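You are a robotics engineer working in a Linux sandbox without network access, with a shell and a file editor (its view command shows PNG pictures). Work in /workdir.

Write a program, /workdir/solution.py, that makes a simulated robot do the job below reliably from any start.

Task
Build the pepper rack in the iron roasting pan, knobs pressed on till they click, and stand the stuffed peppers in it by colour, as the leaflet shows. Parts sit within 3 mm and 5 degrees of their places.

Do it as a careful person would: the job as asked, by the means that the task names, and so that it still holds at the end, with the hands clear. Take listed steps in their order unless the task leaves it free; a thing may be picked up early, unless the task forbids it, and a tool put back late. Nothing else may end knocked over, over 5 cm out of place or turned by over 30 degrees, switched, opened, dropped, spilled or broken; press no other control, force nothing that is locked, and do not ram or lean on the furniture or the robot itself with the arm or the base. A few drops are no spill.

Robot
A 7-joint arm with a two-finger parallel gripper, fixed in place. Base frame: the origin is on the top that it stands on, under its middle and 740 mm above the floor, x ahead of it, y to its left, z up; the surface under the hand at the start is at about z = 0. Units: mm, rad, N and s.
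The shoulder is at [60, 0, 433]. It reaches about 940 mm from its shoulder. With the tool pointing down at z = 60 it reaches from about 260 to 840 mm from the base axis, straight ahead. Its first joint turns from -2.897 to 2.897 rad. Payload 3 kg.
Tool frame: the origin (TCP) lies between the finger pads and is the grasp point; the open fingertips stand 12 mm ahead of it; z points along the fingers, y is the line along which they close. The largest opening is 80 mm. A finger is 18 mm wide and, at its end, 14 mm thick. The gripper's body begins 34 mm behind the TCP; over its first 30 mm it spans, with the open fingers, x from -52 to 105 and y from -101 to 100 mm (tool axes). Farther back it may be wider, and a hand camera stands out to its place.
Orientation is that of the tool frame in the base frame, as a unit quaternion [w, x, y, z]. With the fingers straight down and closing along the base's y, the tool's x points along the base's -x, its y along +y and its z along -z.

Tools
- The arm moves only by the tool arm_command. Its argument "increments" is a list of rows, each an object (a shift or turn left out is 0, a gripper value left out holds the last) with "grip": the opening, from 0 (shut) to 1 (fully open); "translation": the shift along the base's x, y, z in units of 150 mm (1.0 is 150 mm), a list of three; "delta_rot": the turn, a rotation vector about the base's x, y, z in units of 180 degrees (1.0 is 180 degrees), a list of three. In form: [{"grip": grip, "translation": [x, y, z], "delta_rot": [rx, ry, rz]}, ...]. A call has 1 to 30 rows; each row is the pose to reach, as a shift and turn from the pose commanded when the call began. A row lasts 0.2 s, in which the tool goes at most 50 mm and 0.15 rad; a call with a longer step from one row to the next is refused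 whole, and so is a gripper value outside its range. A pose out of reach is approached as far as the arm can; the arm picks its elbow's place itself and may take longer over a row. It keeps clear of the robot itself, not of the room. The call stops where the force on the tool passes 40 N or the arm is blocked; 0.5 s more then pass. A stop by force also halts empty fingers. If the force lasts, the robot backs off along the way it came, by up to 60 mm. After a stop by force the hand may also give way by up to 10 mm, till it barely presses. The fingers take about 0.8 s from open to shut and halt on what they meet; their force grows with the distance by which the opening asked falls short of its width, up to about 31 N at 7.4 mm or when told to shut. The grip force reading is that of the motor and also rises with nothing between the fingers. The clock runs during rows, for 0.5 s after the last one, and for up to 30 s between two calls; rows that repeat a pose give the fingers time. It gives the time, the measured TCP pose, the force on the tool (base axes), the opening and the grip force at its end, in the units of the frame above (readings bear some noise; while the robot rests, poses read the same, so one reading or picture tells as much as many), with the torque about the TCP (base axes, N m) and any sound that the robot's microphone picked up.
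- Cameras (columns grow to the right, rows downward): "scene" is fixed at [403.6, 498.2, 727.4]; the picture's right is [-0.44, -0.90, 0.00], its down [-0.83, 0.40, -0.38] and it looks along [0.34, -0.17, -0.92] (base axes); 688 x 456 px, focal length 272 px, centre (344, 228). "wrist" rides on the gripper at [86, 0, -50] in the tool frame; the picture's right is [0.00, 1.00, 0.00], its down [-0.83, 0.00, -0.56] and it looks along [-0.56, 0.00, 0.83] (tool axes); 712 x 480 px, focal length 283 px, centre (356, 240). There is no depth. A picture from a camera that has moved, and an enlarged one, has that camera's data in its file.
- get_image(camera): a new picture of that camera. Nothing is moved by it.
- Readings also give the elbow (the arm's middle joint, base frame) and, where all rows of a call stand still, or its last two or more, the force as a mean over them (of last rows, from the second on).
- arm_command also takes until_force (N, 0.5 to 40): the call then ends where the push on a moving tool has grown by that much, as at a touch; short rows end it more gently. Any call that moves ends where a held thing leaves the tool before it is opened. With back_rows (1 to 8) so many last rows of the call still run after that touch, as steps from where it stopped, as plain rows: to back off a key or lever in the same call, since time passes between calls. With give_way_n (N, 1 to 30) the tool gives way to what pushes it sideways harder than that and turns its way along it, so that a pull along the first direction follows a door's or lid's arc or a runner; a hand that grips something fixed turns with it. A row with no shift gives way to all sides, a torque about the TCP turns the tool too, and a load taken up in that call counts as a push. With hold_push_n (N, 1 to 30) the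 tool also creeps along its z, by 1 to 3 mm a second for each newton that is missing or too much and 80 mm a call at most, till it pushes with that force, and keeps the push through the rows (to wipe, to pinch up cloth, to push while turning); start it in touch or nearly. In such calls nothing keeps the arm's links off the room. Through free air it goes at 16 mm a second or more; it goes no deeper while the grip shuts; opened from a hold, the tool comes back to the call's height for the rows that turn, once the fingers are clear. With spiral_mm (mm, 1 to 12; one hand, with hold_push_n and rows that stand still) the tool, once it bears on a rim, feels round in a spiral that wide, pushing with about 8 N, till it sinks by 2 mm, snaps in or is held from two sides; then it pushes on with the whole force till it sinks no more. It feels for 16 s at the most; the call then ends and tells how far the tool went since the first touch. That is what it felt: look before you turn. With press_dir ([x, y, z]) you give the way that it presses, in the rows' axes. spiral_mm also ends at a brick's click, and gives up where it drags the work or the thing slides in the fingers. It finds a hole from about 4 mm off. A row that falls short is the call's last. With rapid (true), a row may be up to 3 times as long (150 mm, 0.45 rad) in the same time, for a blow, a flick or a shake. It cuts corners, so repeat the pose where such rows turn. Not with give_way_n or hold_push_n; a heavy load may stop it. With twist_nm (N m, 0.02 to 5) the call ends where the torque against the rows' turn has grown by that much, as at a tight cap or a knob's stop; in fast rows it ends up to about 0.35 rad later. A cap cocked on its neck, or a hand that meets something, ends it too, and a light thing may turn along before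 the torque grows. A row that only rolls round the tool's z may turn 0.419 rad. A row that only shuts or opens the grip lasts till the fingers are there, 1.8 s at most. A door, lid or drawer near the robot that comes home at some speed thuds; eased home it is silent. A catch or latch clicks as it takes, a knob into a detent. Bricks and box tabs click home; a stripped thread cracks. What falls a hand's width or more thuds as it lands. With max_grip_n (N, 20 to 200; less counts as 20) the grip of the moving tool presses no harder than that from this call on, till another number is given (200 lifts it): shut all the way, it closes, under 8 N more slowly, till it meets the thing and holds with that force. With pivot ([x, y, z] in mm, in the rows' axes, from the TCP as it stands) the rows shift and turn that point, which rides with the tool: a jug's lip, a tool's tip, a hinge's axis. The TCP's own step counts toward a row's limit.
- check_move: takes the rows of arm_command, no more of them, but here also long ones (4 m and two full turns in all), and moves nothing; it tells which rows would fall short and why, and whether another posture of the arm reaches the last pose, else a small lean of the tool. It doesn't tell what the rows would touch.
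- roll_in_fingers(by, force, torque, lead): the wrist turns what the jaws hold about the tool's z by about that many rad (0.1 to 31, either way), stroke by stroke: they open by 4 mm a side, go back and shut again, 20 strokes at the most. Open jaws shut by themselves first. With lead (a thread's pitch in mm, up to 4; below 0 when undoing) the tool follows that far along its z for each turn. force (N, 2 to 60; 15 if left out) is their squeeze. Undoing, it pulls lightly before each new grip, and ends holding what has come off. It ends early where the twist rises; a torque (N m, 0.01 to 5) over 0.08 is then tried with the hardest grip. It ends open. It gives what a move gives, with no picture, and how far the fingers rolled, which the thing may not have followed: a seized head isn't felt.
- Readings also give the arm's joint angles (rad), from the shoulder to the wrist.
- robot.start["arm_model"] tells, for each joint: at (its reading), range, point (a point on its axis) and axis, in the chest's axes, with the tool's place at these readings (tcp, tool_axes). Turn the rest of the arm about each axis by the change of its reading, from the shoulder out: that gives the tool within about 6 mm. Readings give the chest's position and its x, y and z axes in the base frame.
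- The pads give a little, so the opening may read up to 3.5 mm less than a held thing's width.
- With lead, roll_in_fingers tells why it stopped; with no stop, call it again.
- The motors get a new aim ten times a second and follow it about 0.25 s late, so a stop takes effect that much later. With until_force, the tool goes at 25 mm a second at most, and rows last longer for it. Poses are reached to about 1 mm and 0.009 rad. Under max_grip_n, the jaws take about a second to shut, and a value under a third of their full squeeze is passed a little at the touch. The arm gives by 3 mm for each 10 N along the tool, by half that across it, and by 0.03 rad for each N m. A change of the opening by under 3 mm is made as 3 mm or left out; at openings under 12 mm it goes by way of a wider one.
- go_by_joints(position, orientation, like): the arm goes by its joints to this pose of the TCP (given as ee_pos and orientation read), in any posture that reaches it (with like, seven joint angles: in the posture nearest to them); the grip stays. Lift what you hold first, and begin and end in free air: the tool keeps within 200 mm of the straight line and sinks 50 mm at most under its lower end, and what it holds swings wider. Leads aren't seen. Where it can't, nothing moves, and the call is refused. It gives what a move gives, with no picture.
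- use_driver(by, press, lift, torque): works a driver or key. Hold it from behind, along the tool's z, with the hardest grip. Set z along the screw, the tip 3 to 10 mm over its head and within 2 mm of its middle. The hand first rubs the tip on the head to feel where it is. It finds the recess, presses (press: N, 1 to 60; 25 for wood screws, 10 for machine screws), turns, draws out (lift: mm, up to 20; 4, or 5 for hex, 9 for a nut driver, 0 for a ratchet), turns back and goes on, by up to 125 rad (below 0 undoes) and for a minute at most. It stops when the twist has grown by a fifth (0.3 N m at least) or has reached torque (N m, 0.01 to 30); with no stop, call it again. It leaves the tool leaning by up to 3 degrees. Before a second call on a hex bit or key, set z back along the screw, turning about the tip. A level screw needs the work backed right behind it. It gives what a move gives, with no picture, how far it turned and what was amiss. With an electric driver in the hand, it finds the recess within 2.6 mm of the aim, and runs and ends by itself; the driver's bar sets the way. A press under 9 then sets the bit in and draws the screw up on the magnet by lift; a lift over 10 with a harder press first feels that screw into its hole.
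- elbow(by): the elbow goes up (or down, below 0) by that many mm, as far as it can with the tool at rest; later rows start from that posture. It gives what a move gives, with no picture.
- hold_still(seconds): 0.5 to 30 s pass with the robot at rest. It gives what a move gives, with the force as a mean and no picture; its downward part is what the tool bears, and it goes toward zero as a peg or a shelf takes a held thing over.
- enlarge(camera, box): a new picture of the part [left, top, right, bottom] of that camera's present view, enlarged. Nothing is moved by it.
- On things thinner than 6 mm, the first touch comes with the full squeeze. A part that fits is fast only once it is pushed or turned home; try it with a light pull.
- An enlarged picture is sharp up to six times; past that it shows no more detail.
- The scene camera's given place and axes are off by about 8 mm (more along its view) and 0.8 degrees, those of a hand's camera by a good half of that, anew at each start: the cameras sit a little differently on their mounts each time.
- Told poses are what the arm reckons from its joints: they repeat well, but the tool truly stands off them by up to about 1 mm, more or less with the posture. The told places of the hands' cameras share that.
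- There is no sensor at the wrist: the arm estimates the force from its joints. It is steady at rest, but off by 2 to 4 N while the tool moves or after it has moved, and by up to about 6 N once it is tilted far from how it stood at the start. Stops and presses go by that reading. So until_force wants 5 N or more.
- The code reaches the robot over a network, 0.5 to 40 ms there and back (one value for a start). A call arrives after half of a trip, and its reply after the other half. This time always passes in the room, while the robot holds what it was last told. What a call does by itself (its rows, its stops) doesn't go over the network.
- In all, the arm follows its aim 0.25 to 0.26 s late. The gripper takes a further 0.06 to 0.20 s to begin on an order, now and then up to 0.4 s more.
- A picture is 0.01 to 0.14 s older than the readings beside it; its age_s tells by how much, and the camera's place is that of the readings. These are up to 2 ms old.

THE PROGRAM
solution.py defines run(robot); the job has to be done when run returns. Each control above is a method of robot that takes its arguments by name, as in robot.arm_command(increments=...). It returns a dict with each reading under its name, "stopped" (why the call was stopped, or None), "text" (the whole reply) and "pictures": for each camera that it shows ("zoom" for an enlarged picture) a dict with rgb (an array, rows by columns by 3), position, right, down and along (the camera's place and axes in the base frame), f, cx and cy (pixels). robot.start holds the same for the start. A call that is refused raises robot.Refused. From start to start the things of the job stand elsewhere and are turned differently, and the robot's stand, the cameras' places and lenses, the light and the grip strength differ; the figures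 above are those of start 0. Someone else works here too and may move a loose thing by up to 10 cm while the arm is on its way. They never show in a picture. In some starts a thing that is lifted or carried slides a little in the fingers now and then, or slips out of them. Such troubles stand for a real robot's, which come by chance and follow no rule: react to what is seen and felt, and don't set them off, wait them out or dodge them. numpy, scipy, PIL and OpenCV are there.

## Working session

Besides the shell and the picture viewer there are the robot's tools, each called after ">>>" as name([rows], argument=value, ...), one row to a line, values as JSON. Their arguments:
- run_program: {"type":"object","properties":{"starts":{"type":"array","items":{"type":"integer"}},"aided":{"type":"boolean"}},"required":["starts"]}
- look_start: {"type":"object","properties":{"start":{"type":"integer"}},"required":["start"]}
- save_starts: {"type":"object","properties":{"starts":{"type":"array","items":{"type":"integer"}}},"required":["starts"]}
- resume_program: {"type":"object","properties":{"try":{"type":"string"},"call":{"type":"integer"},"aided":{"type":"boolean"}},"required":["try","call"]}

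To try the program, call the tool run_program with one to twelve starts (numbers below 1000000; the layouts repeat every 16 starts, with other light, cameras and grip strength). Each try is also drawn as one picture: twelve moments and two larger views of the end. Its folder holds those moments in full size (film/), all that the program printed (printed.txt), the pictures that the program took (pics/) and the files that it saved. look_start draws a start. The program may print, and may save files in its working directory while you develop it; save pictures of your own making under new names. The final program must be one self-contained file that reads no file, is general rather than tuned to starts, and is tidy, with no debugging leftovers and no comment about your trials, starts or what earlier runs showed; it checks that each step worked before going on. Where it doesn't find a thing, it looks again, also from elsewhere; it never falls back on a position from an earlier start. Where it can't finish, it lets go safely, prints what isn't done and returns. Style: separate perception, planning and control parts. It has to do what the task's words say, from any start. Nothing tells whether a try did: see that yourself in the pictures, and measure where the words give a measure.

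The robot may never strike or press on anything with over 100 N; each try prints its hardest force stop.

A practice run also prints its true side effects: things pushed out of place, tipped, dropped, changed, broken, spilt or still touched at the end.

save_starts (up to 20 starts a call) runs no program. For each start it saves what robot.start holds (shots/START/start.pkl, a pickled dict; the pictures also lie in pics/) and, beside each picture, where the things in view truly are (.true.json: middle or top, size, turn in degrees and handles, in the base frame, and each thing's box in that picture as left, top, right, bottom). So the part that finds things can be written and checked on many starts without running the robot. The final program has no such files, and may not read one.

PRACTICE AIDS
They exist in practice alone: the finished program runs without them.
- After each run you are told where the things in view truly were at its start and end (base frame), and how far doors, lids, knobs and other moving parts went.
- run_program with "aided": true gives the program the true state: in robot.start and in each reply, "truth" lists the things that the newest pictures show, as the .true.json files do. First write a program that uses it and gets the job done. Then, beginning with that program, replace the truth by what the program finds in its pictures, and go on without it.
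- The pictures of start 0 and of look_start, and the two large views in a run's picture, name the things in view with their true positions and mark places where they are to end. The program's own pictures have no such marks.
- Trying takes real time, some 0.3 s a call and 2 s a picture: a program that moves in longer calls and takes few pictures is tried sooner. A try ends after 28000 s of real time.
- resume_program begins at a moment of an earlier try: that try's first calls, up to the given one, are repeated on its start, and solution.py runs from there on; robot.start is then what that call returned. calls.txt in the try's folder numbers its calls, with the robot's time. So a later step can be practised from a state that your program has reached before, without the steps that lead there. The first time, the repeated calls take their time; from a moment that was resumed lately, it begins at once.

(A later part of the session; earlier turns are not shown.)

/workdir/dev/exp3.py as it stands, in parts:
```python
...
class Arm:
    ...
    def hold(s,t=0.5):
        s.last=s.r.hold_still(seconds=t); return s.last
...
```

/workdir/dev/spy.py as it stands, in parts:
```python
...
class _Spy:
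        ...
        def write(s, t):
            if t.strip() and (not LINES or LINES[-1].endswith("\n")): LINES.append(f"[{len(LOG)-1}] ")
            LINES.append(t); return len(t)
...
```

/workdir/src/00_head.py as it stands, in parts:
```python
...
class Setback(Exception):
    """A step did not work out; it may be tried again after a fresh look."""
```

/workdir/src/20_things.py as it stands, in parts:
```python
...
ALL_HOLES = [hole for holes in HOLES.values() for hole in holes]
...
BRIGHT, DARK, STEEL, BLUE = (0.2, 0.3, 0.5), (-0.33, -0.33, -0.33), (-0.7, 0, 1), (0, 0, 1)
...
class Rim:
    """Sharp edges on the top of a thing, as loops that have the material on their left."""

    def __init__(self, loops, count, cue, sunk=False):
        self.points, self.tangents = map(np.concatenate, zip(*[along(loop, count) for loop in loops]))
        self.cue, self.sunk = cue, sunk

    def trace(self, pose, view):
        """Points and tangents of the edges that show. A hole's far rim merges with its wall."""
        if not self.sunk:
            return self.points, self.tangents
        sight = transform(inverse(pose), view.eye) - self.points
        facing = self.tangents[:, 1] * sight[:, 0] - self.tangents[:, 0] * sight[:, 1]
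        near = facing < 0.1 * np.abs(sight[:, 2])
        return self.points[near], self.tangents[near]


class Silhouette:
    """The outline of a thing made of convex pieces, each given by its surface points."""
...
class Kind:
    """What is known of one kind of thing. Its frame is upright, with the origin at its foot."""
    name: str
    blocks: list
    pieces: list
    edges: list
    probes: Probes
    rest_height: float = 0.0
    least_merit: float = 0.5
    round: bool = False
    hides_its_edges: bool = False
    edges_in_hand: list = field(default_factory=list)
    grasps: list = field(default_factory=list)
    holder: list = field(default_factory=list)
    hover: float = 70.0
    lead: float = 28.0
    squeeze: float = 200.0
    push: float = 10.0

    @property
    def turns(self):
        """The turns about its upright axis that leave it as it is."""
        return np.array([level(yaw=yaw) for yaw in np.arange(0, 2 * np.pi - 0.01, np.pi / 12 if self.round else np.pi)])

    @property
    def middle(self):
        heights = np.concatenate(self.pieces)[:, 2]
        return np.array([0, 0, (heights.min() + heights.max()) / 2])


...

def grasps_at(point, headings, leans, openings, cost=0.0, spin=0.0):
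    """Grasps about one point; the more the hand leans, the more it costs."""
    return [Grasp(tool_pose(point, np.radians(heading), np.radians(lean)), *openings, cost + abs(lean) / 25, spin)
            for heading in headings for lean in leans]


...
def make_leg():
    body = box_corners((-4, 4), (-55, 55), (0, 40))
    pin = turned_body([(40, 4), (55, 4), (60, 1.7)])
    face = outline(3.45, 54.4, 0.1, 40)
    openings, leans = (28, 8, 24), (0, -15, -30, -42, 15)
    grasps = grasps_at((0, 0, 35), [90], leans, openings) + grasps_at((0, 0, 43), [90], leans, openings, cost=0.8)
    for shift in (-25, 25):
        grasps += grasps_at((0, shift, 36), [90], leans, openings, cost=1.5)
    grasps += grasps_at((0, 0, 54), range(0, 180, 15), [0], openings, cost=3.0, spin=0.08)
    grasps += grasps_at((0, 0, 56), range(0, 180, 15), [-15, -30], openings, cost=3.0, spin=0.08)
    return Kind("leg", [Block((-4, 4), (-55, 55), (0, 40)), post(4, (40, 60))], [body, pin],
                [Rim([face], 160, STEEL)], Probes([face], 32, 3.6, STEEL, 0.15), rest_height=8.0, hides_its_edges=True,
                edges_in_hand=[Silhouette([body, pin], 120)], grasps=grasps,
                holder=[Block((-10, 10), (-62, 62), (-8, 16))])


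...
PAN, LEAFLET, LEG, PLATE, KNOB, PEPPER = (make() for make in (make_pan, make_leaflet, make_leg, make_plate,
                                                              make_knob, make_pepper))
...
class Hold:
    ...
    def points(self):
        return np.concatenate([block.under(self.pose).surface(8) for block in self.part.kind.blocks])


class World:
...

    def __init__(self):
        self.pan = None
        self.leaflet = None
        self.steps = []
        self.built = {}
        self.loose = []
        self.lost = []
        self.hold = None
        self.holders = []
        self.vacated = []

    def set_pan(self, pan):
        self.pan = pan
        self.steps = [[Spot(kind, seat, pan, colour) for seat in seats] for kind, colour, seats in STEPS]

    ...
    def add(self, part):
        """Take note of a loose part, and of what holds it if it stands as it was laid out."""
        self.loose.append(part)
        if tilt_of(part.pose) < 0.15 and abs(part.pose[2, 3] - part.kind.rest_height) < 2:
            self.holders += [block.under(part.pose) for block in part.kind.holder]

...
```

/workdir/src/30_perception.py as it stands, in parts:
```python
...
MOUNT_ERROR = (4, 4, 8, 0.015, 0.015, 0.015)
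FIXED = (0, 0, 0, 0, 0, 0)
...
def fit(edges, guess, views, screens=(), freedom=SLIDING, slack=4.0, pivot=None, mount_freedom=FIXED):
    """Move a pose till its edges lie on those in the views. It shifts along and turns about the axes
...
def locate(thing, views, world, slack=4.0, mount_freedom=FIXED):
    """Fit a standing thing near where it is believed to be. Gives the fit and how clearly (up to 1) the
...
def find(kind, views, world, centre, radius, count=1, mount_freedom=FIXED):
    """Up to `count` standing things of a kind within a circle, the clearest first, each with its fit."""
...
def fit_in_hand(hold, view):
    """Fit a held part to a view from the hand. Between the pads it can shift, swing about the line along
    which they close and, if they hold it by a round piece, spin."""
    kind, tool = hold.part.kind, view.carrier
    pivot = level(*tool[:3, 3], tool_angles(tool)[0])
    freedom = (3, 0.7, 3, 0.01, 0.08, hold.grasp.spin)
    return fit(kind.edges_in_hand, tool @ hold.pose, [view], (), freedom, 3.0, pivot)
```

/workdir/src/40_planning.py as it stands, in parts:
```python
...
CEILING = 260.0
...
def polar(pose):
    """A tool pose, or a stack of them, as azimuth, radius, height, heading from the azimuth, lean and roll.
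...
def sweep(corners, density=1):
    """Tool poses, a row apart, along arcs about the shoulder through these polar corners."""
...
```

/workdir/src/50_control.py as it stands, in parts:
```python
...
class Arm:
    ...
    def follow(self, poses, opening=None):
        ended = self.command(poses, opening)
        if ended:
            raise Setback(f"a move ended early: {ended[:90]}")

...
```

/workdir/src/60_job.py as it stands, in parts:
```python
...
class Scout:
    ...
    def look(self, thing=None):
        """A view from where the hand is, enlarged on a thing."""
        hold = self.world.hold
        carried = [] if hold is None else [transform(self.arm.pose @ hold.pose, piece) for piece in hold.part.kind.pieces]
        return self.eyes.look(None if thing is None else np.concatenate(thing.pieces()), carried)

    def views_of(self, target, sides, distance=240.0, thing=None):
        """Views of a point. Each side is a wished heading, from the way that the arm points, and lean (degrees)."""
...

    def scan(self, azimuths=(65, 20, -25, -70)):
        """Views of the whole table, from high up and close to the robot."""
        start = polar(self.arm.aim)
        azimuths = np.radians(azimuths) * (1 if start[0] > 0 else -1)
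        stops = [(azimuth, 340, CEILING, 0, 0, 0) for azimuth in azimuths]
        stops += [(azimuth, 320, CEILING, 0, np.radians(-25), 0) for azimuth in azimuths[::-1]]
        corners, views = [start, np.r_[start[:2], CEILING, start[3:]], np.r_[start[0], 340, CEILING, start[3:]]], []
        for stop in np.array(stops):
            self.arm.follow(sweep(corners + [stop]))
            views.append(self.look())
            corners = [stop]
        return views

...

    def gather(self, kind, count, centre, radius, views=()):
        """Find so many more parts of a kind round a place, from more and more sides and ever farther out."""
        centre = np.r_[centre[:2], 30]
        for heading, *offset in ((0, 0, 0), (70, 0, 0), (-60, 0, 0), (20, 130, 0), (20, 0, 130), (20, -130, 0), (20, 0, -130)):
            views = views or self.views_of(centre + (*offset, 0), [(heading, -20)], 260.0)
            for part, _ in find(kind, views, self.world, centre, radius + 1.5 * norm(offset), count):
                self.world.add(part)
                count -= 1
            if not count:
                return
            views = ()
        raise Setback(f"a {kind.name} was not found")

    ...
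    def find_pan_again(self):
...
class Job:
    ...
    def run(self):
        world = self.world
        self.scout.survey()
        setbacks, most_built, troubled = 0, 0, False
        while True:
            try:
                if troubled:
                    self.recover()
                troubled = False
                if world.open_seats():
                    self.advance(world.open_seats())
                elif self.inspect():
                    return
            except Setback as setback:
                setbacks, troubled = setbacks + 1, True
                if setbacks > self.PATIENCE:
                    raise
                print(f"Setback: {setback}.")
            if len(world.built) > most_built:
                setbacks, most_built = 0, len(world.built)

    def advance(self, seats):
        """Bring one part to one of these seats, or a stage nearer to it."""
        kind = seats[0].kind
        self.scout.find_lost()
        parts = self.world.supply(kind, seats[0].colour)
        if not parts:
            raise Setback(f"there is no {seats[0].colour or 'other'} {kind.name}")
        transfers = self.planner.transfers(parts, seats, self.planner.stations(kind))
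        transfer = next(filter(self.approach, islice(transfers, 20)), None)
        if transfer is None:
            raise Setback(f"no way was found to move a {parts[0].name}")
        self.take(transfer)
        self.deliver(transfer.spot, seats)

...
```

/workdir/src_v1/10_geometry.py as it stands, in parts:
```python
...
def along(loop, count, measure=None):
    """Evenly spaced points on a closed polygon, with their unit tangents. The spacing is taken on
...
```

View /workdir/m0.png

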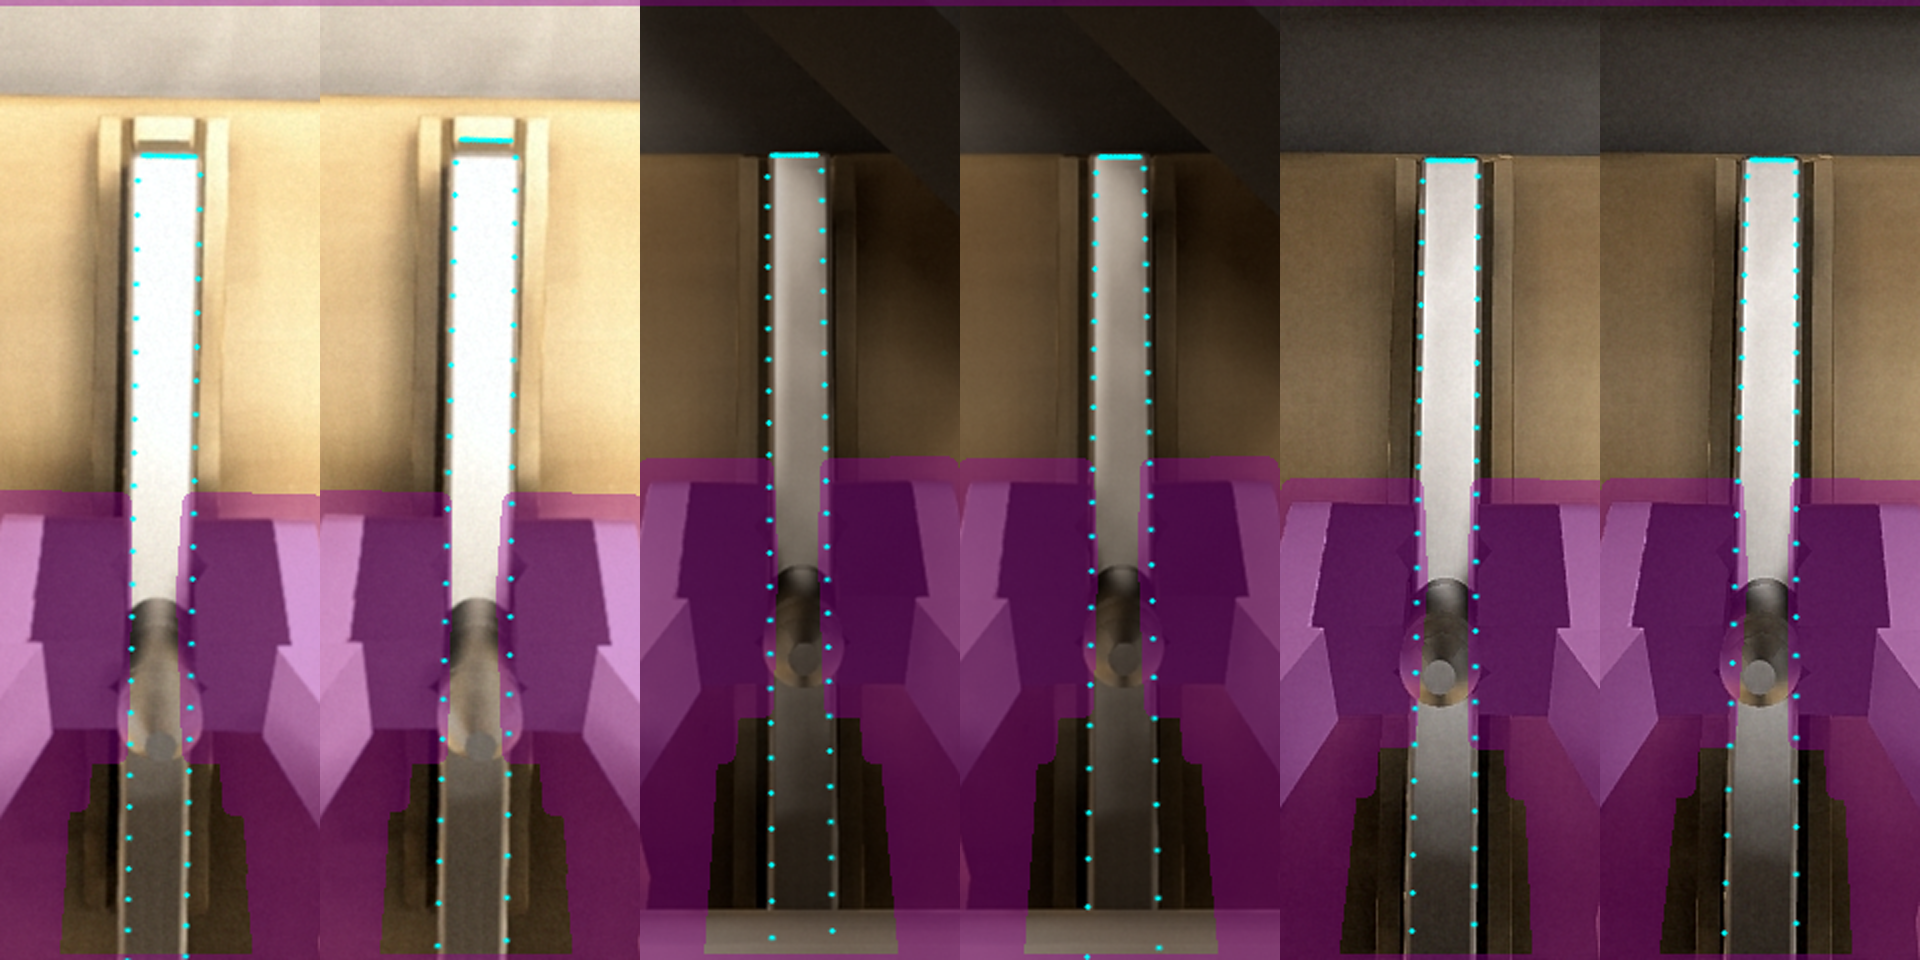

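```bash
cd /workdir && python - <<'EOF'
def sub(p,a,b):
    s=open(p).read(); assert a in s,(p,a[:60]); open(p,'w').write(s.replace(a,b))
T='src/20_things.py'
sub(T,'''    """Sharp edges on the top of a thing, as loops that have the material on their left."""

    def __init__(self, loops, count, cue, sunk=False):
        self.points, self.tangents = map(np.concatenate, zip(*[along(loop, count) for loop in loops]))
''','''    """Sharp edges on the top of a thing, as loops that have the material on their left. Edges that run
    along x get `crowding` times their share of the points."""

    def __init__(self, loops, count, cue, sunk=False, crowding=1):
        samples = [along(loop, count, loop * (crowding, 1, 1)) for loop in loops]
        self.points, self.tangents = map(np.concatenate, zip(*samples))
''')
sub(T,'''    edges_in_hand: list = field(default_factory=list)
''','''    edges_in_hand: list = field(default_factory=list)
    play_in_hand: tuple = (3, 0.7, 3, 0.01, 0.08)
''')
sub(T,'''edges_in_hand=[Silhouette([body, pin], 120)], grasps=grasps,''','''edges_in_hand=[Rim([face], 90, None, crowding=6)], play_in_hand=(2, 0.7, 0, 0, 0), grasps=grasps,''')
sub(T,'[Rim([face], 160, STEEL)]','[Rim([face], 160, STEEL, crowding=3)]')
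sub(T,"cost=0.0, spin=0.0):","cost=0.0, spin=0.01):")
P='src/30_perception.py'
sub(P,'''    freedom = (3, 0.7, 3, 0.01, 0.08, hold.grasp.spin)
    return fit(kind.edges_in_hand, tool @ hold.pose, [view], (), freedom, 3.0, pivot)''','''    freedom = (*kind.play_in_hand, 0 if kind.round else hold.grasp.spin)
    return fit(kind.edges_in_hand, tool @ hold.pose, [view], (), freedom, 4.0, pivot)''')
J='src/60_job.py'
s=open(J).read()
a=s.index('    def scan(self'); b=s.index('    def gather(self')
s=s[:a]+'''    def scan(self, azimuths):
        """Views of the whole table, from high up and close to the robot."""
        start = polar(self.arm.aim)
        azimuths = np.radians(azimuths) * (1 if start[0] > 0 else -1)
        stops = [(azimuth, 340, CEILING, 0, 0, 0) for azimuth in azimuths]
        stops += [(azimuth, 320, CEILING, 0, np.radians(-25), 0) for azimuth in azimuths[::-1]]
        corners, views = [start, np.r_[start[:2], CEILING, start[3:]], np.r_[start[0], 340, CEILING, start[3:]]], []
        for stop in np.array(stops):
            self.arm.follow(sweep(corners + [stop]))
            views.append(self.look())
            corners = [stop]
        return views

    def single(self, kind, views, centre, radius, mount_freedom=FIXED):
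        """Find the one large thing of its kind. The fit may correct the camera's mount."""
        for thing, result in find(kind, views, self.world, centre, radius, mount_freedom=mount_freedom):
            self.eyes.camera.mount = self.eyes.camera.mount @ result.mount_error
            return thing
        raise Setback(f"the {kind.name} was not found")

    def calibrate(self, plate, far_views):
        """Work out how the camera sits from near and far views of the plate's holes; gives the near ones."""
        views = self.views_of(plate.middle, [(-70, -25), (-20, 5), (20, -40), (70, -10), (120, -25)], 225.0)
        result, _ = locate(plate, views + far_views, self.world, 9, MOUNT_ERROR)
        if len(views) < 3 or result.support < 0.85:
            raise Setback("the hand camera could not be calibrated on the plate")
        self.eyes.camera.mount = self.eyes.camera.mount @ result.mount_error
        plate.pose = result.pose
        return views

    def survey(self, azimuths):
        """Find all the things of the job afresh."""
        world = self.world
        world.forget()
        self.eyes.camera.mount = self.eyes.told_mount
        views = self.scan(azimuths)
        world.set_pan(self.single(PAN, views, (250, 0), 620, MOUNT_ERROR))
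        plate = self.single(PLATE, views, world.pan.middle, 520, MOUNT_ERROR)
        world.leaflet = self.single(LEAFLET, views, world.pan.middle, 340)
        world.add(plate)
        near_views = self.calibrate(plate, views)
        for kind in (LEG, KNOB):
            self.gather(kind, 2, plate.middle, 260, near_views)
        self.find_pan_again()
        peppers = find(PEPPER, views, world, world.pan.middle, 520, len(ALL_HOLES))
        if not peppers:
            raise Setback("the peppers were not found")
        self.gather(PEPPER, len(ALL_HOLES), np.median([pepper.middle for pepper, _ in peppers], axis=0), 200)

'''+s[b:]
s=s.replace('''        self.scout.survey()
        setbacks,''','''        self.prepare()
        setbacks,''')
s=s.replace('''    def advance(self, seats):''','''    def prepare(self):
        for azimuths in ((65, 20, -25, -70), (80, 42, 0, -45), (55, 10, -35, -80)):
            try:
                return self.scout.survey(azimuths)
            except Setback as setback:
                print(f"Setback: {setback}.")
        raise Setback("not all of the things were found")

    def advance(self, seats):''')
open(J,'w').write(s)
sub(T,'''    def __init__(self):
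        self.pan = None
''','''    def __init__(self):
        self.forget()

    def forget(self):
        self.pan = None
''')
EOF
./mk.sh dev/hooks.py dev/spy.py
```

```text
1657 solution.py
```

>>> run_program(starts=[1,4,6,8,9,11,12,13], aided=true)

```text
start 1: the program ran to its end; ended at 327 s after 295 calls; force stops 0; side effects: none; picture: runs/017_start1/film.png
truly, at the start (base frame, mm): iron roasting pan middle [278.0, -95.0, 10.0], turned -137.0 degrees; rack leg middle [114.0, -220.0, 38.0], turned -135.0 degrees; rack leg middle [64.0, -269.0, 38.0], turned -135.0 degrees; holed plate middle [146.0, -400.0, 29.0], turned -135.0 degrees; stuffed pepper middle [516.0, 190.0, 40.0], turned -135.0 degrees; stuffed pepper middle [516.0, 111.0, 40.0], turned -135.0 degrees; stuffed pepper middle [436.0, 32.0, 40.0], turned -135.0 degrees; stuffed pepper middle [515.0, 32.0, 40.0], turned -135.0 degrees; stuffed pepper middle [476.0, 151.0, 40.0], turned -135.0 degrees; stuffed pepper middle [397.0, 71.0, 40.0], turned -135.0 degrees; stuffed pepper middle [595.0, 111.0, 40.0], turned -135.0 degrees; stuffed pepper middle [476.0, 71.0, 40.0], turned -135.0 degrees; stuffed pepper middle [436.0, 111.0, 40.0], turned -135.0 degrees; stuffed pepper middle [555.0, 150.0, 40.0], turned -135.0 degrees; stuffed pepper middle [476.0, -8.0, 40.0], turned -135.0 degrees; wooden knob middle [28.0, -337.0, 24.0], turned 25.0 degrees
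truly, at the end (base frame, mm): iron roasting pan middle [278.0, -95.0, 10.0], turned -137.0 degrees; rack leg middle [84.0, -251.0, 19.0], turned 45.0 degrees; holed plate middle [146.0, -400.0, 29.0], turned -135.0 degrees; stuffed pepper middle [516.0, 111.0, 40.0], turned -135.0 degrees; stuffed pepper middle [515.0, 32.0, 40.0], turned -135.0 degrees; stuffed pepper middle [595.0, 111.0, 40.0], turned -135.0 degrees; stuffed pepper middle [555.0, 150.0, 40.0], turned -135.0 degrees; stuffed pepper middle [476.0, -8.0, 40.0], turned -135.0 degrees; wooden knob middle [28.0, -337.0, 24.0], turned 25.0 degrees; wooden knob middle [-84.0, -364.0, 24.0], turned 154.0 degrees; ribbed parts board middle [100.0, -354.0, 11.0], turned -135.0 degrees
cpu 52 calls 296  rise: stopped in row 2: the held thin|[120] Setback: the leg is not where it was.|[149] Setback: a leg was not found.|[178] Setback: a leg was not found.|[207] Setback: a leg was not found.|[235] Setback: a leg was not found.|[264] Setback: a leg was not found.|[293] Giving up: a leg was not found.

start 4: the program ran to its end; ended at 517 s after 430 calls; force stops 0; side effects: none; picture: runs/017_start4/film.png
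truly, at the start (base frame, mm): iron roasting pan middle [531.0, 133.0, 10.0], turned -140.0 degrees; rack leg middle [361.0, 28.0, 38.0], turned -135.0 degrees; rack leg middle [312.0, -22.0, 38.0], turned -135.0 degrees; holed plate middle [393.0, -153.0, 29.0], turned -135.0 degrees; stuffed pepper middle [763.0, 438.0, 40.0], turned -135.0 degrees; stuffed pepper middle [763.0, 358.0, 40.0], turned -135.0 degrees; stuffed pepper middle [684.0, 279.0, 40.0], turned -135.0 degrees; stuffed pepper middle [763.0, 279.0, 40.0], turned -135.0 degrees; stuffed pepper middle [723.0, 398.0, 40.0], turned -135.0 degrees; stuffed pepper middle [644.0, 319.0, 40.0], turned -135.0 degrees; stuffed pepper middle [842.0, 358.0, 40.0], turned -135.0 degrees; stuffed pepper middle [723.0, 319.0, 40.0], turned -135.0 degrees; stuffed pepper middle [684.0, 358.0, 40.0], turned -135.0 degrees; stuffed pepper middle [803.0, 398.0, 40.0], turned -135.0 degrees; stuffed pepper middle [723.0, 240.0, 40.0], turned -135.0 degrees; wooden knob middle [304.0, -76.0, 24.0], turned 85.0 degrees
truly, at the end (base frame, mm): iron roasting pan middle [532.0, 133.0, 10.0], turned -140.0 degrees; holed plate middle [531.0, 134.0, 52.0], turned -140.0 degrees; stuffed pepper middle [617.0, 148.0, 40.0], turned 175.0 degrees; stuffed pepper middle [560.0, 216.0, 40.0], turned 145.0 degrees; stuffed pepper middle [502.0, 52.0, 40.0], turned 145.0 degrees; stuffed pepper middle [447.0, 119.0, 40.0], turned 160.0 degrees; stuffed pepper middle [540.0, 84.0, 40.0], turned 175.0 degrees; stuffed pepper middle [522.0, 183.0, 40.0], turned 174.0 degrees; stuffed pepper middle [483.0, 152.0, 40.0], turned -35.0 degrees; stuffed pepper middle [578.0, 117.0, 40.0], turned 175.0 degrees; stuffed pepper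 middle [568.0, 166.0, 40.0], turned -110.0 degrees; stuffed pepper middle [492.0, 102.0, 40.0], turned 55.0 degrees; stuffed pepper middle [530.0, 134.0, 40.0], turned -125.0 degrees; wooden knob middle [619.0, 207.0, 64.0], turned 50.0 degrees; wooden knob middle [444.0, 60.0, 64.0], turned 63.0 degrees; rack leaflet middle [789.0, -5.0, 133.0], turned -128.0 degrees
cpu 50 calls 431 [429] The rack is built and the peppers stand in it.

start 6: the program ran to its end; ended at 532 s after 450 calls; force stops 0; side effects: none; picture: runs/017_start6/film.png
truly, at the start (base frame, mm): iron roasting pan middle [528.0, 138.0, 10.0], turned -128.0 degrees; rack leg middle [361.0, 28.0, 38.0], turned -135.0 degrees; rack leg middle [312.0, -22.0, 38.0], turned -135.0 degrees; holed plate middle [393.0, -153.0, 29.0], turned -135.0 degrees; stuffed pepper middle [763.0, 438.0, 40.0], turned -135.0 degrees; stuffed pepper middle [763.0, 358.0, 40.0], turned -135.0 degrees; stuffed pepper middle [684.0, 279.0, 40.0], turned -135.0 degrees; stuffed pepper middle [763.0, 279.0, 40.0], turned -135.0 degrees; stuffed pepper middle [723.0, 398.0, 40.0], turned -135.0 degrees; stuffed pepper middle [644.0, 319.0, 40.0], turned -135.0 degrees; stuffed pepper middle [842.0, 358.0, 40.0], turned -135.0 degrees; stuffed pepper middle [723.0, 319.0, 40.0], turned -135.0 degrees; stuffed pepper middle [684.0, 358.0, 40.0], turned -135.0 degrees; stuffed pepper middle [803.0, 398.0, 40.0], turned -135.0 degrees; stuffed pepper middle [723.0, 240.0, 40.0], turned -135.0 degrees; wooden knob middle [266.0, -115.0, 24.0], turned 17.0 degrees
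truly, at the end (base frame, mm): iron roasting pan middle [528.0, 138.0, 10.0], turned -128.0 degrees; holed plate middle [527.0, 138.0, 52.0], turned -128.0 degrees; stuffed pepper middle [609.0, 169.0, 40.0], turned 7.0 degrees; stuffed pepper middle [538.0, 224.0, 40.0], turned -23.0 degrees; stuffed pepper middle [447.0, 106.0, 40.0], turned 152.0 degrees; stuffed pepper middle [514.0, 51.0, 40.0], turned 172.0 degrees; stuffed pepper middle [577.0, 131.0, 40.0], turned -173.0 degrees; stuffed pepper middle [546.0, 91.0, 40.0], turned -174.0 degrees; stuffed pepper middle [478.0, 145.0, 40.0], turned -27.0 degrees; stuffed pepper middle [507.0, 184.0, 40.0], turned -174.0 degrees; stuffed pepper middle [558.0, 177.0, 40.0], turned -113.0 degrees; stuffed pepper middle [526.0, 139.0, 40.0], turned 59.0 degrees; stuffed pepper middle [496.0, 98.0, 40.0], turned -128.0 degrees; wooden knob middle [598.0, 228.0, 64.0], turned 68.0 degrees; wooden knob middle [457.0, 48.0, 64.0], turned 81.0 degrees; rack leaflet middle [752.0, -94.0, 133.0], turned -135.0 degrees
cpu 50 calls 451 [449] The rack is built and the peppers stand in it.

start 8: the program ran to its end; ended at 286 s after 275 calls; force stops 0; side effects: none; picture: runs/017_start8/film.png
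truly, at the start (base frame, mm): iron roasting pan middle [555.0, 148.0, 10.0], turned -136.0 degrees; rack leg middle [357.0, 29.0, 38.0], turned -137.0 degrees; rack leg middle [306.0, -19.0, 38.0], turned -137.0 degrees; holed plate middle [383.0, -152.0, 29.0], turned -137.0 degrees; stuffed pepper middle [763.0, 438.0, 40.0], turned -135.0 degrees; stuffed pepper middle [763.0, 359.0, 40.0], turned -135.0 degrees; stuffed pepper middle [684.0, 279.0, 40.0], turned -135.0 degrees; stuffed pepper middle [763.0, 279.0, 40.0], turned -135.0 degrees; stuffed pepper middle [723.0, 398.0, 40.0], turned -135.0 degrees; stuffed pepper middle [644.0, 319.0, 40.0], turned -135.0 degrees; stuffed pepper middle [842.0, 359.0, 40.0], turned -135.0 degrees; stuffed pepper middle [723.0, 319.0, 40.0], turned -135.0 degrees; stuffed pepper middle [684.0, 359.0, 40.0], turned -135.0 degrees; stuffed pepper middle [803.0, 398.0, 40.0], turned -135.0 degrees; stuffed pepper middle [723.0, 240.0, 40.0], turned -135.0 degrees; wooden knob middle [255.0, -67.0, 24.0], turned 43.0 degrees
truly, at the end (base frame, mm): iron roasting pan middle [555.0, 148.0, 10.0], turned -136.0 degrees; rack leg middle [473.0, 69.0, 35.0], turned -136.0 degrees; holed plate middle [555.0, 149.0, 52.0], turned -136.0 degrees; stuffed pepper middle [763.0, 438.0, 40.0], turned -135.0 degrees; stuffed pepper middle [763.0, 359.0, 40.0], turned -135.0 degrees; stuffed pepper middle [684.0, 279.0, 40.0], turned -135.0 degrees; stuffed pepper middle [763.0, 279.0, 40.0], turned -135.0 degrees; stuffed pepper middle [723.0, 398.0, 40.0], turned -135.0 degrees; stuffed pepper middle [644.0, 319.0, 40.0], turned -135.0 degrees; stuffed pepper middle [842.0, 359.0, 40.0], turned -135.0 degrees; stuffed pepper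 middle [723.0, 319.0, 40.0], turned -135.0 degrees; stuffed pepper middle [684.0, 359.0, 40.0], turned -135.0 degrees; stuffed pepper middle [803.0, 398.0, 40.0], turned -135.0 degrees; stuffed pepper middle [723.0, 240.0, 40.0], turned -135.0 degrees; wooden knob middle [473.0, 69.0, 64.0], turned 73.0 degrees; wooden knob middle [347.0, -152.0, 24.0], turned 9.0 degrees
cpu 34 calls 276 he held thing le|[182] Setback: the knob is not where it was.|[203] Setback: the knob is not where it was.|[218] Setback: the knob is not where it was.|[243] Setback: the fingers did not get hold of the knob.|[258] Setback: the knob is not where it was.|[273] Giving up: the knob is not where it was.

start 9: the program ran to its end; ended at 531 s after 444 calls; force stops 0; side effects: none; picture: runs/017_start9/film.png
truly, at the start (base frame, mm): iron roasting pan middle [543.0, 134.0, 10.0], turned -141.0 degrees; rack leg middle [350.0, 44.0, 38.0], turned -135.0 degrees; rack leg middle [301.0, -6.0, 38.0], turned -135.0 degrees; holed plate middle [381.0, -137.0, 29.0], turned -135.0 degrees; stuffed pepper middle [763.0, 438.0, 40.0], turned -135.0 degrees; stuffed pepper middle [763.0, 358.0, 40.0], turned -135.0 degrees; stuffed pepper middle [684.0, 279.0, 40.0], turned -135.0 degrees; stuffed pepper middle [763.0, 279.0, 40.0], turned -135.0 degrees; stuffed pepper middle [723.0, 398.0, 40.0], turned -135.0 degrees; stuffed pepper middle [644.0, 319.0, 40.0], turned -135.0 degrees; stuffed pepper middle [842.0, 358.0, 40.0], turned -135.0 degrees; stuffed pepper middle [723.0, 319.0, 40.0], turned -135.0 degrees; stuffed pepper middle [684.0, 358.0, 40.0], turned -135.0 degrees; stuffed pepper middle [803.0, 398.0, 40.0], turned -135.0 degrees; stuffed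 pepper middle [723.0, 240.0, 40.0], turned -135.0 degrees; wooden knob middle [263.0, -76.0, 24.0], turned -24.0 degrees
truly, at the end (base frame, mm): iron roasting pan middle [543.0, 134.0, 10.0], turned -141.0 degrees; holed plate middle [542.0, 135.0, 52.0], turned -140.0 degrees; stuffed pepper middle [629.0, 148.0, 40.0], turned -5.0 degrees; stuffed pepper middle [573.0, 215.0, 40.0], turned -111.0 degrees; stuffed pepper middle [457.0, 121.0, 40.0], turned 144.0 degrees; stuffed pepper middle [512.0, 53.0, 40.0], turned 160.0 degrees; stuffed pepper middle [534.0, 184.0, 40.0], turned 175.0 degrees; stuffed pepper middle [590.0, 116.0, 40.0], turned 174.0 degrees; stuffed pepper middle [495.0, 153.0, 40.0], turned 145.0 degrees; stuffed pepper middle [551.0, 85.0, 40.0], turned 174.0 degrees; stuffed pepper middle [581.0, 167.0, 40.0], turned -125.0 degrees; stuffed pepper middle [503.0, 103.0, 40.0], turned 55.0 degrees; stuffed pepper middle [543.0, 134.0, 40.0], turned -125.0 degrees; wooden knob middle [630.0, 207.0, 64.0], turned 1.0 degrees; wooden knob middle [455.0, 62.0, 64.0], turned -172.0 degrees; pepper filling block middle [743.0, 339.0, 18.0], turned -135.0 degrees
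cpu 51 calls 445 [443] The rack is built and the peppers stand in it.

start 11: the program ran to its end; ended at 201 s after 182 calls; force stops 0; side effects: none; picture: runs/017_start11/film.png
truly, at the start (base frame, mm): iron roasting pan middle [304.0, 201.0, 10.0], turned -166.0 degrees; rack leg middle [236.0, -25.0, 38.0], turned -90.0 degrees; rack leg middle [236.0, -95.0, 38.0], turned -90.0 degrees; holed plate middle [386.0, -130.0, 29.0], turned -90.0 degrees; stuffed pepper middle [230.0, 549.0, 40.0], turned -90.0 degrees; stuffed pepper middle [286.0, 493.0, 40.0], turned -90.0 degrees; stuffed pepper middle [286.0, 381.0, 40.0], turned -90.0 degrees; stuffed pepper middle [342.0, 437.0, 40.0], turned -90.0 degrees; stuffed pepper middle [230.0, 493.0, 40.0], turned -90.0 degrees; stuffed pepper middle [230.0, 381.0, 40.0], turned -90.0 degrees; stuffed pepper middle [342.0, 549.0, 40.0], turned -90.0 degrees; stuffed pepper middle [286.0, 437.0, 40.0], turned -90.0 degrees; stuffed pepper middle [230.0, 437.0, 40.0], turned -90.0 degrees; stuffed pepper middle [286.0, 549.0, 40.0], turned -90.0 degrees; stuffed pepper middle [342.0, 381.0, 40.0], turned -90.0 degrees; wooden knob middle [236.0, -165.0, 24.0], turned 90.0 degrees
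truly, at the end (base frame, mm): iron roasting pan middle [304.0, 201.0, 10.0], turned -166.0 degrees; rack leg middle [415.0, 228.0, 35.0], turned 14.0 degrees; rack leg middle [254.0, -123.0, 19.0], turned 90.0 degrees; holed plate middle [386.0, -130.0, 29.0], turned -90.0 degrees; stuffed pepper middle [230.0, 549.0, 40.0], turned -90.0 degrees; stuffed pepper middle [286.0, 493.0, 40.0], turned -90.0 degrees; stuffed pepper middle [286.0, 381.0, 40.0], turned -90.0 degrees; stuffed pepper middle [342.0, 437.0, 40.0], turned -90.0 degrees; stuffed pepper middle [230.0, 493.0, 40.0], turned -90.0 degrees; stuffed pepper middle [230.0, 381.0, 40.0], turned -90.0 degrees; stuffed pepper middle [342.0, 549.0, 40.0], turned -90.0 degrees; stuffed pepper middle [286.0, 437.0, 40.0], turned -90.0 degrees; stuffed pepper middle [230.0, 437.0, 40.0], turned -90.0 degrees; stuffed pepper middle [286.0, 549.0, 40.0], turned -90.0 degrees; stuffed pepper middle [342.0, 381.0, 40.0], turned -90.0 degrees; wooden knob middle [236.0, -165.0, 24.0], turned 90.0 degrees
cpu 49 calls 183 d to move a leg.|[160] Setback: no way was found to move a leg.|[164] Setback: no way was found to move a leg.|[168] Setback: no way was found to move a leg.|[172] Setback: no way was found to move a leg.|[176] Setback: no way was found to move a leg.|[180] Giving up: no way was found to move a leg.

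start 12: the program ran to its end; ended at 367 s after 370 calls; force stops 0; side effects: none; picture: runs/017_start12/film.png
truly, at the start (base frame, mm): iron roasting pan middle [336.0, -136.0, 10.0], turned -132.0 degrees; rack leg middle [114.0, -220.0, 38.0], turned -135.0 degrees; rack leg middle [64.0, -269.0, 38.0], turned -135.0 degrees; holed plate middle [146.0, -400.0, 29.0], turned -135.0 degrees; stuffed pepper middle [516.0, 190.0, 40.0], turned -135.0 degrees; stuffed pepper middle [516.0, 111.0, 40.0], turned -135.0 degrees; stuffed pepper middle [436.0, 32.0, 40.0], turned -135.0 degrees; stuffed pepper middle [515.0, 32.0, 40.0], turned -135.0 degrees; stuffed pepper middle [476.0, 151.0, 40.0], turned -135.0 degrees; stuffed pepper middle [397.0, 71.0, 40.0], turned -135.0 degrees; stuffed pepper middle [595.0, 111.0, 40.0], turned -135.0 degrees; stuffed pepper middle [476.0, 71.0, 40.0], turned -135.0 degrees; stuffed pepper middle [436.0, 111.0, 40.0], turned -135.0 degrees; stuffed pepper middle [555.0, 151.0, 40.0], turned -135.0 degrees; stuffed pepper middle [476.0, -8.0, 40.0], turned -135.0 degrees; wooden knob middle [44.0, -323.0, 24.0], turned 47.0 degrees
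truly, at the end (base frame, mm): iron roasting pan middle [336.0, -136.0, 10.0], turned -132.0 degrees; rack leg middle [367.0, -86.0, 9.0], turned -93.0 degrees; rack leg middle [64.0, -269.0, 38.0], turned -135.0 degrees; holed plate middle [146.0, -400.0, 29.0], turned -135.0 degrees; stuffed pepper middle [516.0, 190.0, 40.0], turned -135.0 degrees; stuffed pepper middle [516.0, 111.0, 40.0], turned -135.0 degrees; stuffed pepper middle [436.0, 32.0, 40.0], turned -135.0 degrees; stuffed pepper middle [515.0, 32.0, 40.0], turned -135.0 degrees; stuffed pepper middle [476.0, 151.0, 40.0], turned -135.0 degrees; stuffed pepper middle [397.0, 71.0, 40.0], turned -135.0 degrees; stuffed pepper middle [595.0, 111.0, 40.0], turned -135.0 degrees; stuffed pepper middle [476.0, 71.0, 40.0], turned -135.0 degrees; stuffed pepper middle [436.0, 111.0, 40.0], turned -135.0 degrees; stuffed pepper middle [555.0, 151.0, 40.0], turned -135.0 degrees; stuffed pepper middle [476.0, -8.0, 40.0], turned -135.0 degrees; wooden knob middle [44.0, -323.0, 24.0], turned 47.0 degrees
cpu 29 calls 371 he leg did not go home.|[333] Setback: the leg did not go home.|[342] Setback: the leg did not go home.|[351] Setback: the leg did not go home.|[360] Setback: the leg did not go home.|[360] Setback: the leg could not be put down.|[364] Giving up: a move ended early: stopped in row 5: the held thing

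start 13: the program ran to its end; ended at 541 s after 453 calls; force stops 0; side effects: none; picture: runs/017_start13/film.png
truly, at the start (base frame, mm): iron roasting pan middle [534.0, 135.0, 10.0], turned -131.0 degrees; rack leg middle [361.0, 28.0, 38.0], turned -135.0 degrees; rack leg middle [312.0, -22.0, 38.0], turned -135.0 degrees; holed plate middle [393.0, -153.0, 29.0], turned -135.0 degrees; stuffed pepper middle [763.0, 438.0, 40.0], turned -135.0 degrees; stuffed pepper middle [763.0, 358.0, 40.0], turned -135.0 degrees; stuffed pepper middle [684.0, 279.0, 40.0], turned -135.0 degrees; stuffed pepper middle [763.0, 279.0, 40.0], turned -135.0 degrees; stuffed pepper middle [723.0, 398.0, 40.0], turned -135.0 degrees; stuffed pepper middle [644.0, 319.0, 40.0], turned -135.0 degrees; stuffed pepper middle [842.0, 358.0, 40.0], turned -135.0 degrees; stuffed pepper middle [723.0, 319.0, 40.0], turned -135.0 degrees; stuffed pepper middle [684.0, 358.0, 40.0], turned -135.0 degrees; stuffed pepper middle [803.0, 398.0, 40.0], turned -135.0 degrees; stuffed pepper middle [723.0, 240.0, 40.0], turned -135.0 degrees; wooden knob middle [291.0, -68.0, 24.0], turned -179.0 degrees
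truly, at the end (base frame, mm): iron roasting pan middle [534.0, 135.0, 10.0], turned -131.0 degrees; holed plate middle [533.0, 135.0, 52.0], turned -131.0 degrees; stuffed pepper middle [615.0, 163.0, 40.0], turned 19.0 degrees; stuffed pepper middle [518.0, 49.0, 40.0], turned -100.0 degrees; stuffed pepper middle [549.0, 221.0, 40.0], turned -26.0 degrees; stuffed pepper middle [452.0, 106.0, 40.0], turned 170.0 degrees; stuffed pepper middle [516.0, 182.0, 40.0], turned -176.0 degrees; stuffed pepper middle [550.0, 87.0, 40.0], turned -176.0 degrees; stuffed pepper middle [484.0, 143.0, 40.0], turned -26.0 degrees; stuffed pepper middle [583.0, 125.0, 40.0], turned 178.0 degrees; stuffed pepper middle [502.0, 97.0, 40.0], turned -122.0 degrees; stuffed pepper middle [534.0, 135.0, 40.0], turned 61.0 degrees; stuffed pepper middle [565.0, 173.0, 40.0], turned -116.0 degrees; wooden knob middle [608.0, 221.0, 64.0], turned 125.0 degrees; wooden knob middle [460.0, 48.0, 64.0], turned 132.0 degrees; rack leaflet middle [789.0, -20.0, 133.0], turned -130.0 degrees
cpu 51 calls 454 [64] Setback: the leg did not go home.|[452] The rack is built and the peppers stand in it.
```

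```bash
cd /workdir && for s in 1 11 12; do echo "== $s"; grep -v "^\[[0-9]*\] find \(pan\|plate\|leaflet\|pepper\)" runs/017_start$s/out.txt | cut -c1-170 | head -32 | tail -27; done; echo == 8; sed -n '/TAKE knob/,$p' runs/017_start8/out.txt | cut -c1-170 | head -42 | tail -34
```

```text
== 1
[57]  see leg sup 1.00 clear 0.81 doubt 0.07 [0.0, 0.5] 0.0
[64] Setback: the hand could not rise: stopped in row 2: the held thing left the tool; the commanded pose is now the measured one.
[70]  see pan sup 0.96 clear 0.90 doubt 0.13 [0.1, -0.0] 0.0
[77]  see plate sup 0.98 clear 0.89 doubt 0.14 [0.4, 0.4] -0.1
[77]  see leg sup 1.00 clear 0.89 doubt 0.16 [0.2, 0.5] -0.1
[77]  see knob sup 1.00 clear 0.87 doubt 0.15 [0.5, 0.2] 0.0
[77]  see knob sup 0.99 clear 0.76 doubt 0.16 [1.1, 0.2] 0.0
[77] find leg 0 of 1 [] | [(0.55, 0.63, 108, -338), (0.57, 0.65, 125, -321), (0.59, 0.65, 143, -303), (0.56, 0.62, 96, -351)]
[80] find leg 0 of 1 [] | [(0.55, 0.64, 96, -351), (0.57, 0.68, 111, -335), (0.56, 0.67, 78, -368), (0.6, 0.63, 55, -392)]
[84] find leg 0 of 1 [] | [(0.5, 0.04, 167, -187), (0.54, 0.64, 146, -302), (0.54, 0.61, 128, -320), (0.48, 0.65, 111, -337)]
[87] find leg 1 of 1 ['[71, -177, 8]'] | [(0.41, 0.61, 375, -270), (0.98, 0.7, 71, -177), (0.43, 0.59, 388, -253), (0.45, 0.56, 362, -288)]
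[91] TAKE leg 5.7 [1.0, -30.0] [-74.0, -30.0] [0.0, 0.0, 56.0] 114.7
[92]  see leg sup 0.95 clear 0.84 doubt 0.07 [0.2, -0.4] 0.0
[103]  hand leg sup 0.95 doubt 0.14 [-0.0, -0.4, 0.0] [0.0, -0.0, 0.0]
[104]  see pan sup 0.75 clear 0.81 doubt 0.10 [0.3, -0.0] -0.0
[108]  seated [0.1, -0.5, -0.1] [] True
[112]  see pan sup 0.75 clear 0.83 doubt 0.12 [-0.2, 0.3] 0.0
[112]  see leg sup 0.98 clear 0.88 doubt 0.11 [0.3, -0.6] -0.0
[119] TAKE leg 4.5 [37.0, -42.0] [5.0, -42.0] [0.0, 25.0, 36.0] 141.1
[120]  see leg sup 0.44 clear -0.14 doubt 0.11 [0.8, 0.6] 0.4
[120] Setback: the leg is not where it was.
[124]  see pan sup 0.97 clear 0.88 doubt 0.15 [-0.0, 0.2] -0.1
[131]  see plate sup 0.77 clear 0.75 doubt 0.19 [-0.2, 0.2] -0.4
[131]  see knob sup 0.92 clear 0.79 doubt 0.18 [-0.2, 0.2] 0.0
[131]  see knob sup 1.00 clear 0.76 doubt 0.22 [0.2, 0.3] 0.0
[131] find leg 0 of 1 [] | [(0.37, 0.46, 73, -265), (0.39, 0.01, 168, -185), (0.34, 0.21, 88, -285), (0.43, 0.06, 185, -204)]
[134] find leg 0 of 1 [] | [(0.52, 0.47, 73, -265), (0.63, 0.2, 133, -249), (0.46, 0.32, 137, -194), (0.36, 0.19, 162, -255)]
== 11
[49]  see leg sup 0.85 clear 0.83 doubt 0.06 [-0.1, 0.3] 0.4
[58] Setback: a move ended early: stopped in row 3: the held thing left the tool; the commanded pose is now the measured one.
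[64]  see pan sup 1.00 clear 0.90 doubt 0.15 [-0.0, 0.2] -0.0
[73]  see plate sup 1.00 clear 0.93 doubt 0.09 [0.1, 0.0] -0.0
[73]  see leg sup 1.00 clear 0.89 doubt 0.14 [0.0, 0.2] 0.0
[73]  see knob sup 1.00 clear 0.86 doubt 0.13 [0.2, -0.1] 0.0
[73]  see knob sup 0.98 clear 0.86 doubt 0.14 [0.3, -0.1] 0.0
[73] find leg 0 of 1 [] | [(0.54, 0.65, 320, -101), (0.53, 0.64, 320, -145), (0.51, 0.61, 320, -63), (0.54, 0.57, 320, -125)]
[76] find leg 0 of 1 [] | [(0.55, 0.6, 320, -100), (0.53, 0.59, 320, -63), (0.53, 0.64, 320, -148), (0.57, 0.54, 320, -81)]
[80] find leg 0 of 1 [] | [(0.55, 0.63, 320, -145), (0.55, 0.64, 320, -102), (0.53, 0.59, 320, -62), (0.64, 0.57, 320, -129)]
[83] find leg 0 of 1 [] | [(0.66, 0.62, 402, 193), (0.48, 0.7, 474, 66), (0.46, 0.52, 399, 209), (0.48, 0.65, 474, 80)]
[87] find leg 0 of 1 [] | [(0.62, 0.7, 400, 190), (0.48, 0.05, 241, -71), (0.56, 0.66, 394, 211), (0.61, 0.61, 406, 169)]
[91] find leg 0 of 1 [] | [(0.59, 0.56, 316, -65), (0.53, 0.47, 249, 89), (0.76, 0.52, 170, -25), (0.52, 0.41, 354, 114)]
[94] find leg 0 of 1 [] | [(0.8, 0.42, 465, 64), (0.76, 0.65, 517, -21), (0.49, 0.1, 260, 73), (0.55, 0.63, 320, -162)]
[94] Setback: a leg was not found.
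[101]  see pan sup 1.00 clear 0.90 doubt 0.14 [-0.1, -0.2] -0.0
[110]  see plate sup 0.99 clear 0.93 doubt 0.10 [-0.2, -0.0] 0.0
[110]  see leg sup 1.00 clear 0.90 doubt 0.15 [-0.2, -0.1] 0.0
[110]  see knob sup 1.00 clear 0.86 doubt 0.15 [-0.2, 0.0] 0.0
[110]  see knob sup 0.98 clear 0.86 doubt 0.16 [-0.2, -0.0] 0.0
[110] find leg 0 of 1 [] | [(0.52, 0.6, 320, -60), (0.54, 0.65, 320, -146), (0.54, 0.64, 320, -104), (0.52, 0.57, 320, -125)]
[113] find leg 0 of 1 [] | [(0.54, 0.6, 320, -107), (0.54, 0.61, 320, -145), (0.55, 0.6, 320, -63), (0.55, 0.52, 320, -129)]
[117] find leg 0 of 1 [] | [(0.53, 0.63, 320, -96), (0.53, 0.59, 320, -60), (0.62, 0.56, 320, -129), (0.53, 0.63, 320, -147)]
[120] find leg 0 of 1 [] | [(0.67, 0.7, 402, 193), (0.48, 0.68, 473, 55), (0.49, 0.63, 474, 86), (0.56, 0.57, 395, 220)]
[124] find leg 0 of 1 [] | [(0.53, 0.66, 396, 208), (0.56, 0.73, 402, 183), (0.49, 0.15, 224, -71), (0.48, 0.05, 195, -71)]
[128] find leg 0 of 1 [] | [(0.51, 0.53, 316, -62), (0.5, 0.48, 249, 89), (0.84, 0.58, 174, -25), (0.56, 0.6, 232, -370)]
[131] find leg 1 of 1 ['[525, -18, 8]'] | [(0.87, 0.43, 465, 62), (0.56, 0.42, 256, 77), (0.79, 0.66, 508, -25), (0.77, 0.69, 525, -18)]
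== 12
[56]  see leg sup 0.89 clear 0.85 doubt 0.06 [0.1, 0.8] -0.2
[67]  hand leg sup 0.68 doubt 0.13 [-0.8, 1.0, 0.0] [0.0, 0.0, 2.0]
[68]  see pan sup 0.83 clear 0.85 doubt 0.09 [0.8, 0.8] -0.0
[73] Setback: the leg did not go home.
[76]  hand leg sup 0.77 doubt 0.13 [0.2, 0.0, 0.0] [-0.0, -0.0, -0.1]
[77]  see pan sup 0.81 clear 0.85 doubt 0.09 [-0.8, -0.4] 0.0
[83] Setback: the leg did not go home.
[86]  hand leg sup 0.84 doubt 0.16 [-0.3, 0.2, 0.0] [-0.0, -0.0, -0.0]
[87]  see pan sup 0.93 clear 0.88 doubt 0.11 [0.0, -0.2] 0.0
[92] Setback: the leg did not go home.
[95]  hand leg sup 0.63 doubt 0.16 [0.3, -0.1, -0.0] [0.0, -0.0, 0.3]
[96]  see pan sup 0.96 clear 0.87 doubt 0.11 [0.1, 0.3] 0.0
[101] Setback: the leg did not go home.
[104]  hand leg sup 0.66 doubt 0.21 [0.0, 0.0, 0.0] [-0.0, 0.0, -0.5]
[105]  see pan sup 0.81 clear 0.88 doubt 0.10 [-0.1, -0.2] -0.0
[110] Setback: the leg did not go home.
[110] Setback: the leg could not be put down.
[115]  see pan sup 1.00 clear 0.90 doubt 0.13 [0.0, -0.1] -0.0
[118]  hand leg sup 0.78 doubt 0.12 [0.0, -0.3, 0.0] [-0.0, 0.0, 0.2]
[119]  see pan sup 0.81 clear 0.85 doubt 0.09 [0.2, 0.1] 0.0
[124] Setback: the leg did not go home.
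[127]  hand leg sup 0.73 doubt 0.12 [-0.1, 0.0, 0.0] [0.0, -0.0, -0.3]
[128]  see pan sup 0.81 clear 0.84 doubt 0.09 [-0.2, 0.4] -0.0
[133] Setback: the leg did not go home.
[136]  hand leg sup 0.77 doubt 0.17 [0.1, 0.5, 0.0] [-0.0, 0.0, -0.1]
[137]  see pan sup 0.80 clear 0.88 doubt 0.11 [-0.1, 0.1] 0.0
[142] Setback: the leg did not go home.
== 8
[143]  hand knob sup 0.95 doubt 0.20 [-0.3, -0.9, 1.0] [-0.9, 0.1, 0.0]
[144]  see pan sup 0.68 clear 0.00 doubt 0.15 [0.2, 0.1] 0.1
[147]  seated [1.9, 0.2, 0.8] ['snap'] True
[151]  see pan sup 0.74 clear 0.00 doubt 0.12 [0.2, -0.3] 0.1
[151]  see knob sup 0.98 clear 0.82 doubt 0.10 [0.9, -0.2] 0.0
[155] TAKE knob 4.8 [32.0, -36.0] [-53.0, -36.0] [0.0, 0.0, 25.0] 172.8
[156]  see knob sup 1.00 clear 0.56 doubt 0.09 [-0.0, -0.3] 0.0
[165] Setback: a move ended early: stopped in row 5: the held thing left the tool; the commanded pose is now the measured one.
[171]  see pan sup 1.00 clear 0.00 doubt 0.11 [-0.2, 0.3] -0.1
[177] find knob 1 of 1 ['[347, -152, 8]'] | [(0.89, 0.85, 347, -152)]
[181] TAKE knob 0.5 [-2.0, -0.0] [7.0, -0.0] [0.0, 0.0, 25.0] 199.7
[182]  see knob sup 0.44 clear 0.76 doubt 0.11 [-1.1, -2.0] 0.0
[182] Setback: the knob is not where it was.
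[186]  see pan sup 1.00 clear 0.00 doubt 0.12 [-0.1, -0.2] 0.0
[192] find knob 0 of 1 [] | [(0.58, 0.85, 347, -152)]
[195] find knob 0 of 1 [] | [(0.53, 0.81, 347, -152)]
[198] find knob 1 of 1 ['[346, -153, 8]'] | [(0.65, 0.81, 346, -153)]
[202] TAKE knob 0.5 [-2.0, -0.0] [7.0, -0.0] [0.0, 0.0, 25.0] 217.8
[203]  see knob sup 0.56 clear 0.75 doubt 0.08 [-0.1, -0.6] 0.0
[203] Setback: the knob is not where it was.
[207]  see pan sup 1.00 clear 0.00 doubt 0.12 [0.1, 0.1] -0.0
[213] find knob 1 of 1 ['[347, -153, 8]'] | [(0.62, 0.84, 347, -153)]
[217] TAKE knob 0.5 [-2.0, -0.0] [7.0, -0.0] [0.0, 0.0, 25.0] 232.4
[218]  see knob sup 0.46 clear 0.75 doubt 0.11 [-0.8, -1.0] 0.0
[218] Setback: the knob is not where it was.
[222]  see pan sup 1.00 clear 0.00 doubt 0.10 [0.1, -0.2] 0.0
[228] find knob 0 of 1 [] | [(0.58, 0.85, 347, -152)]
[231] find knob 0 of 1 [] | [(0.53, 0.81, 347, -152)]
[234] find knob 1 of 1 ['[346, -153, 8]'] | [(0.67, 0.81, 346, -153)]
[238] TAKE knob 0.5 [-2.0, -0.0] [7.0, -0.0] [0.0, 0.0, 25.0] 250.6
[239]  see knob sup 0.66 clear 0.75 doubt 0.09 [0.3, 0.6] 0.0
[243] Setback: the fingers did not get hold of the knob.
[247]  see pan sup 1.00 clear 0.00 doubt 0.10 [-0.1, 0.2] 0.0
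[253] find knob 1 of 1 ['[347, -151, 8]'] | [(0.61, 0.84, 347, -151)]
```

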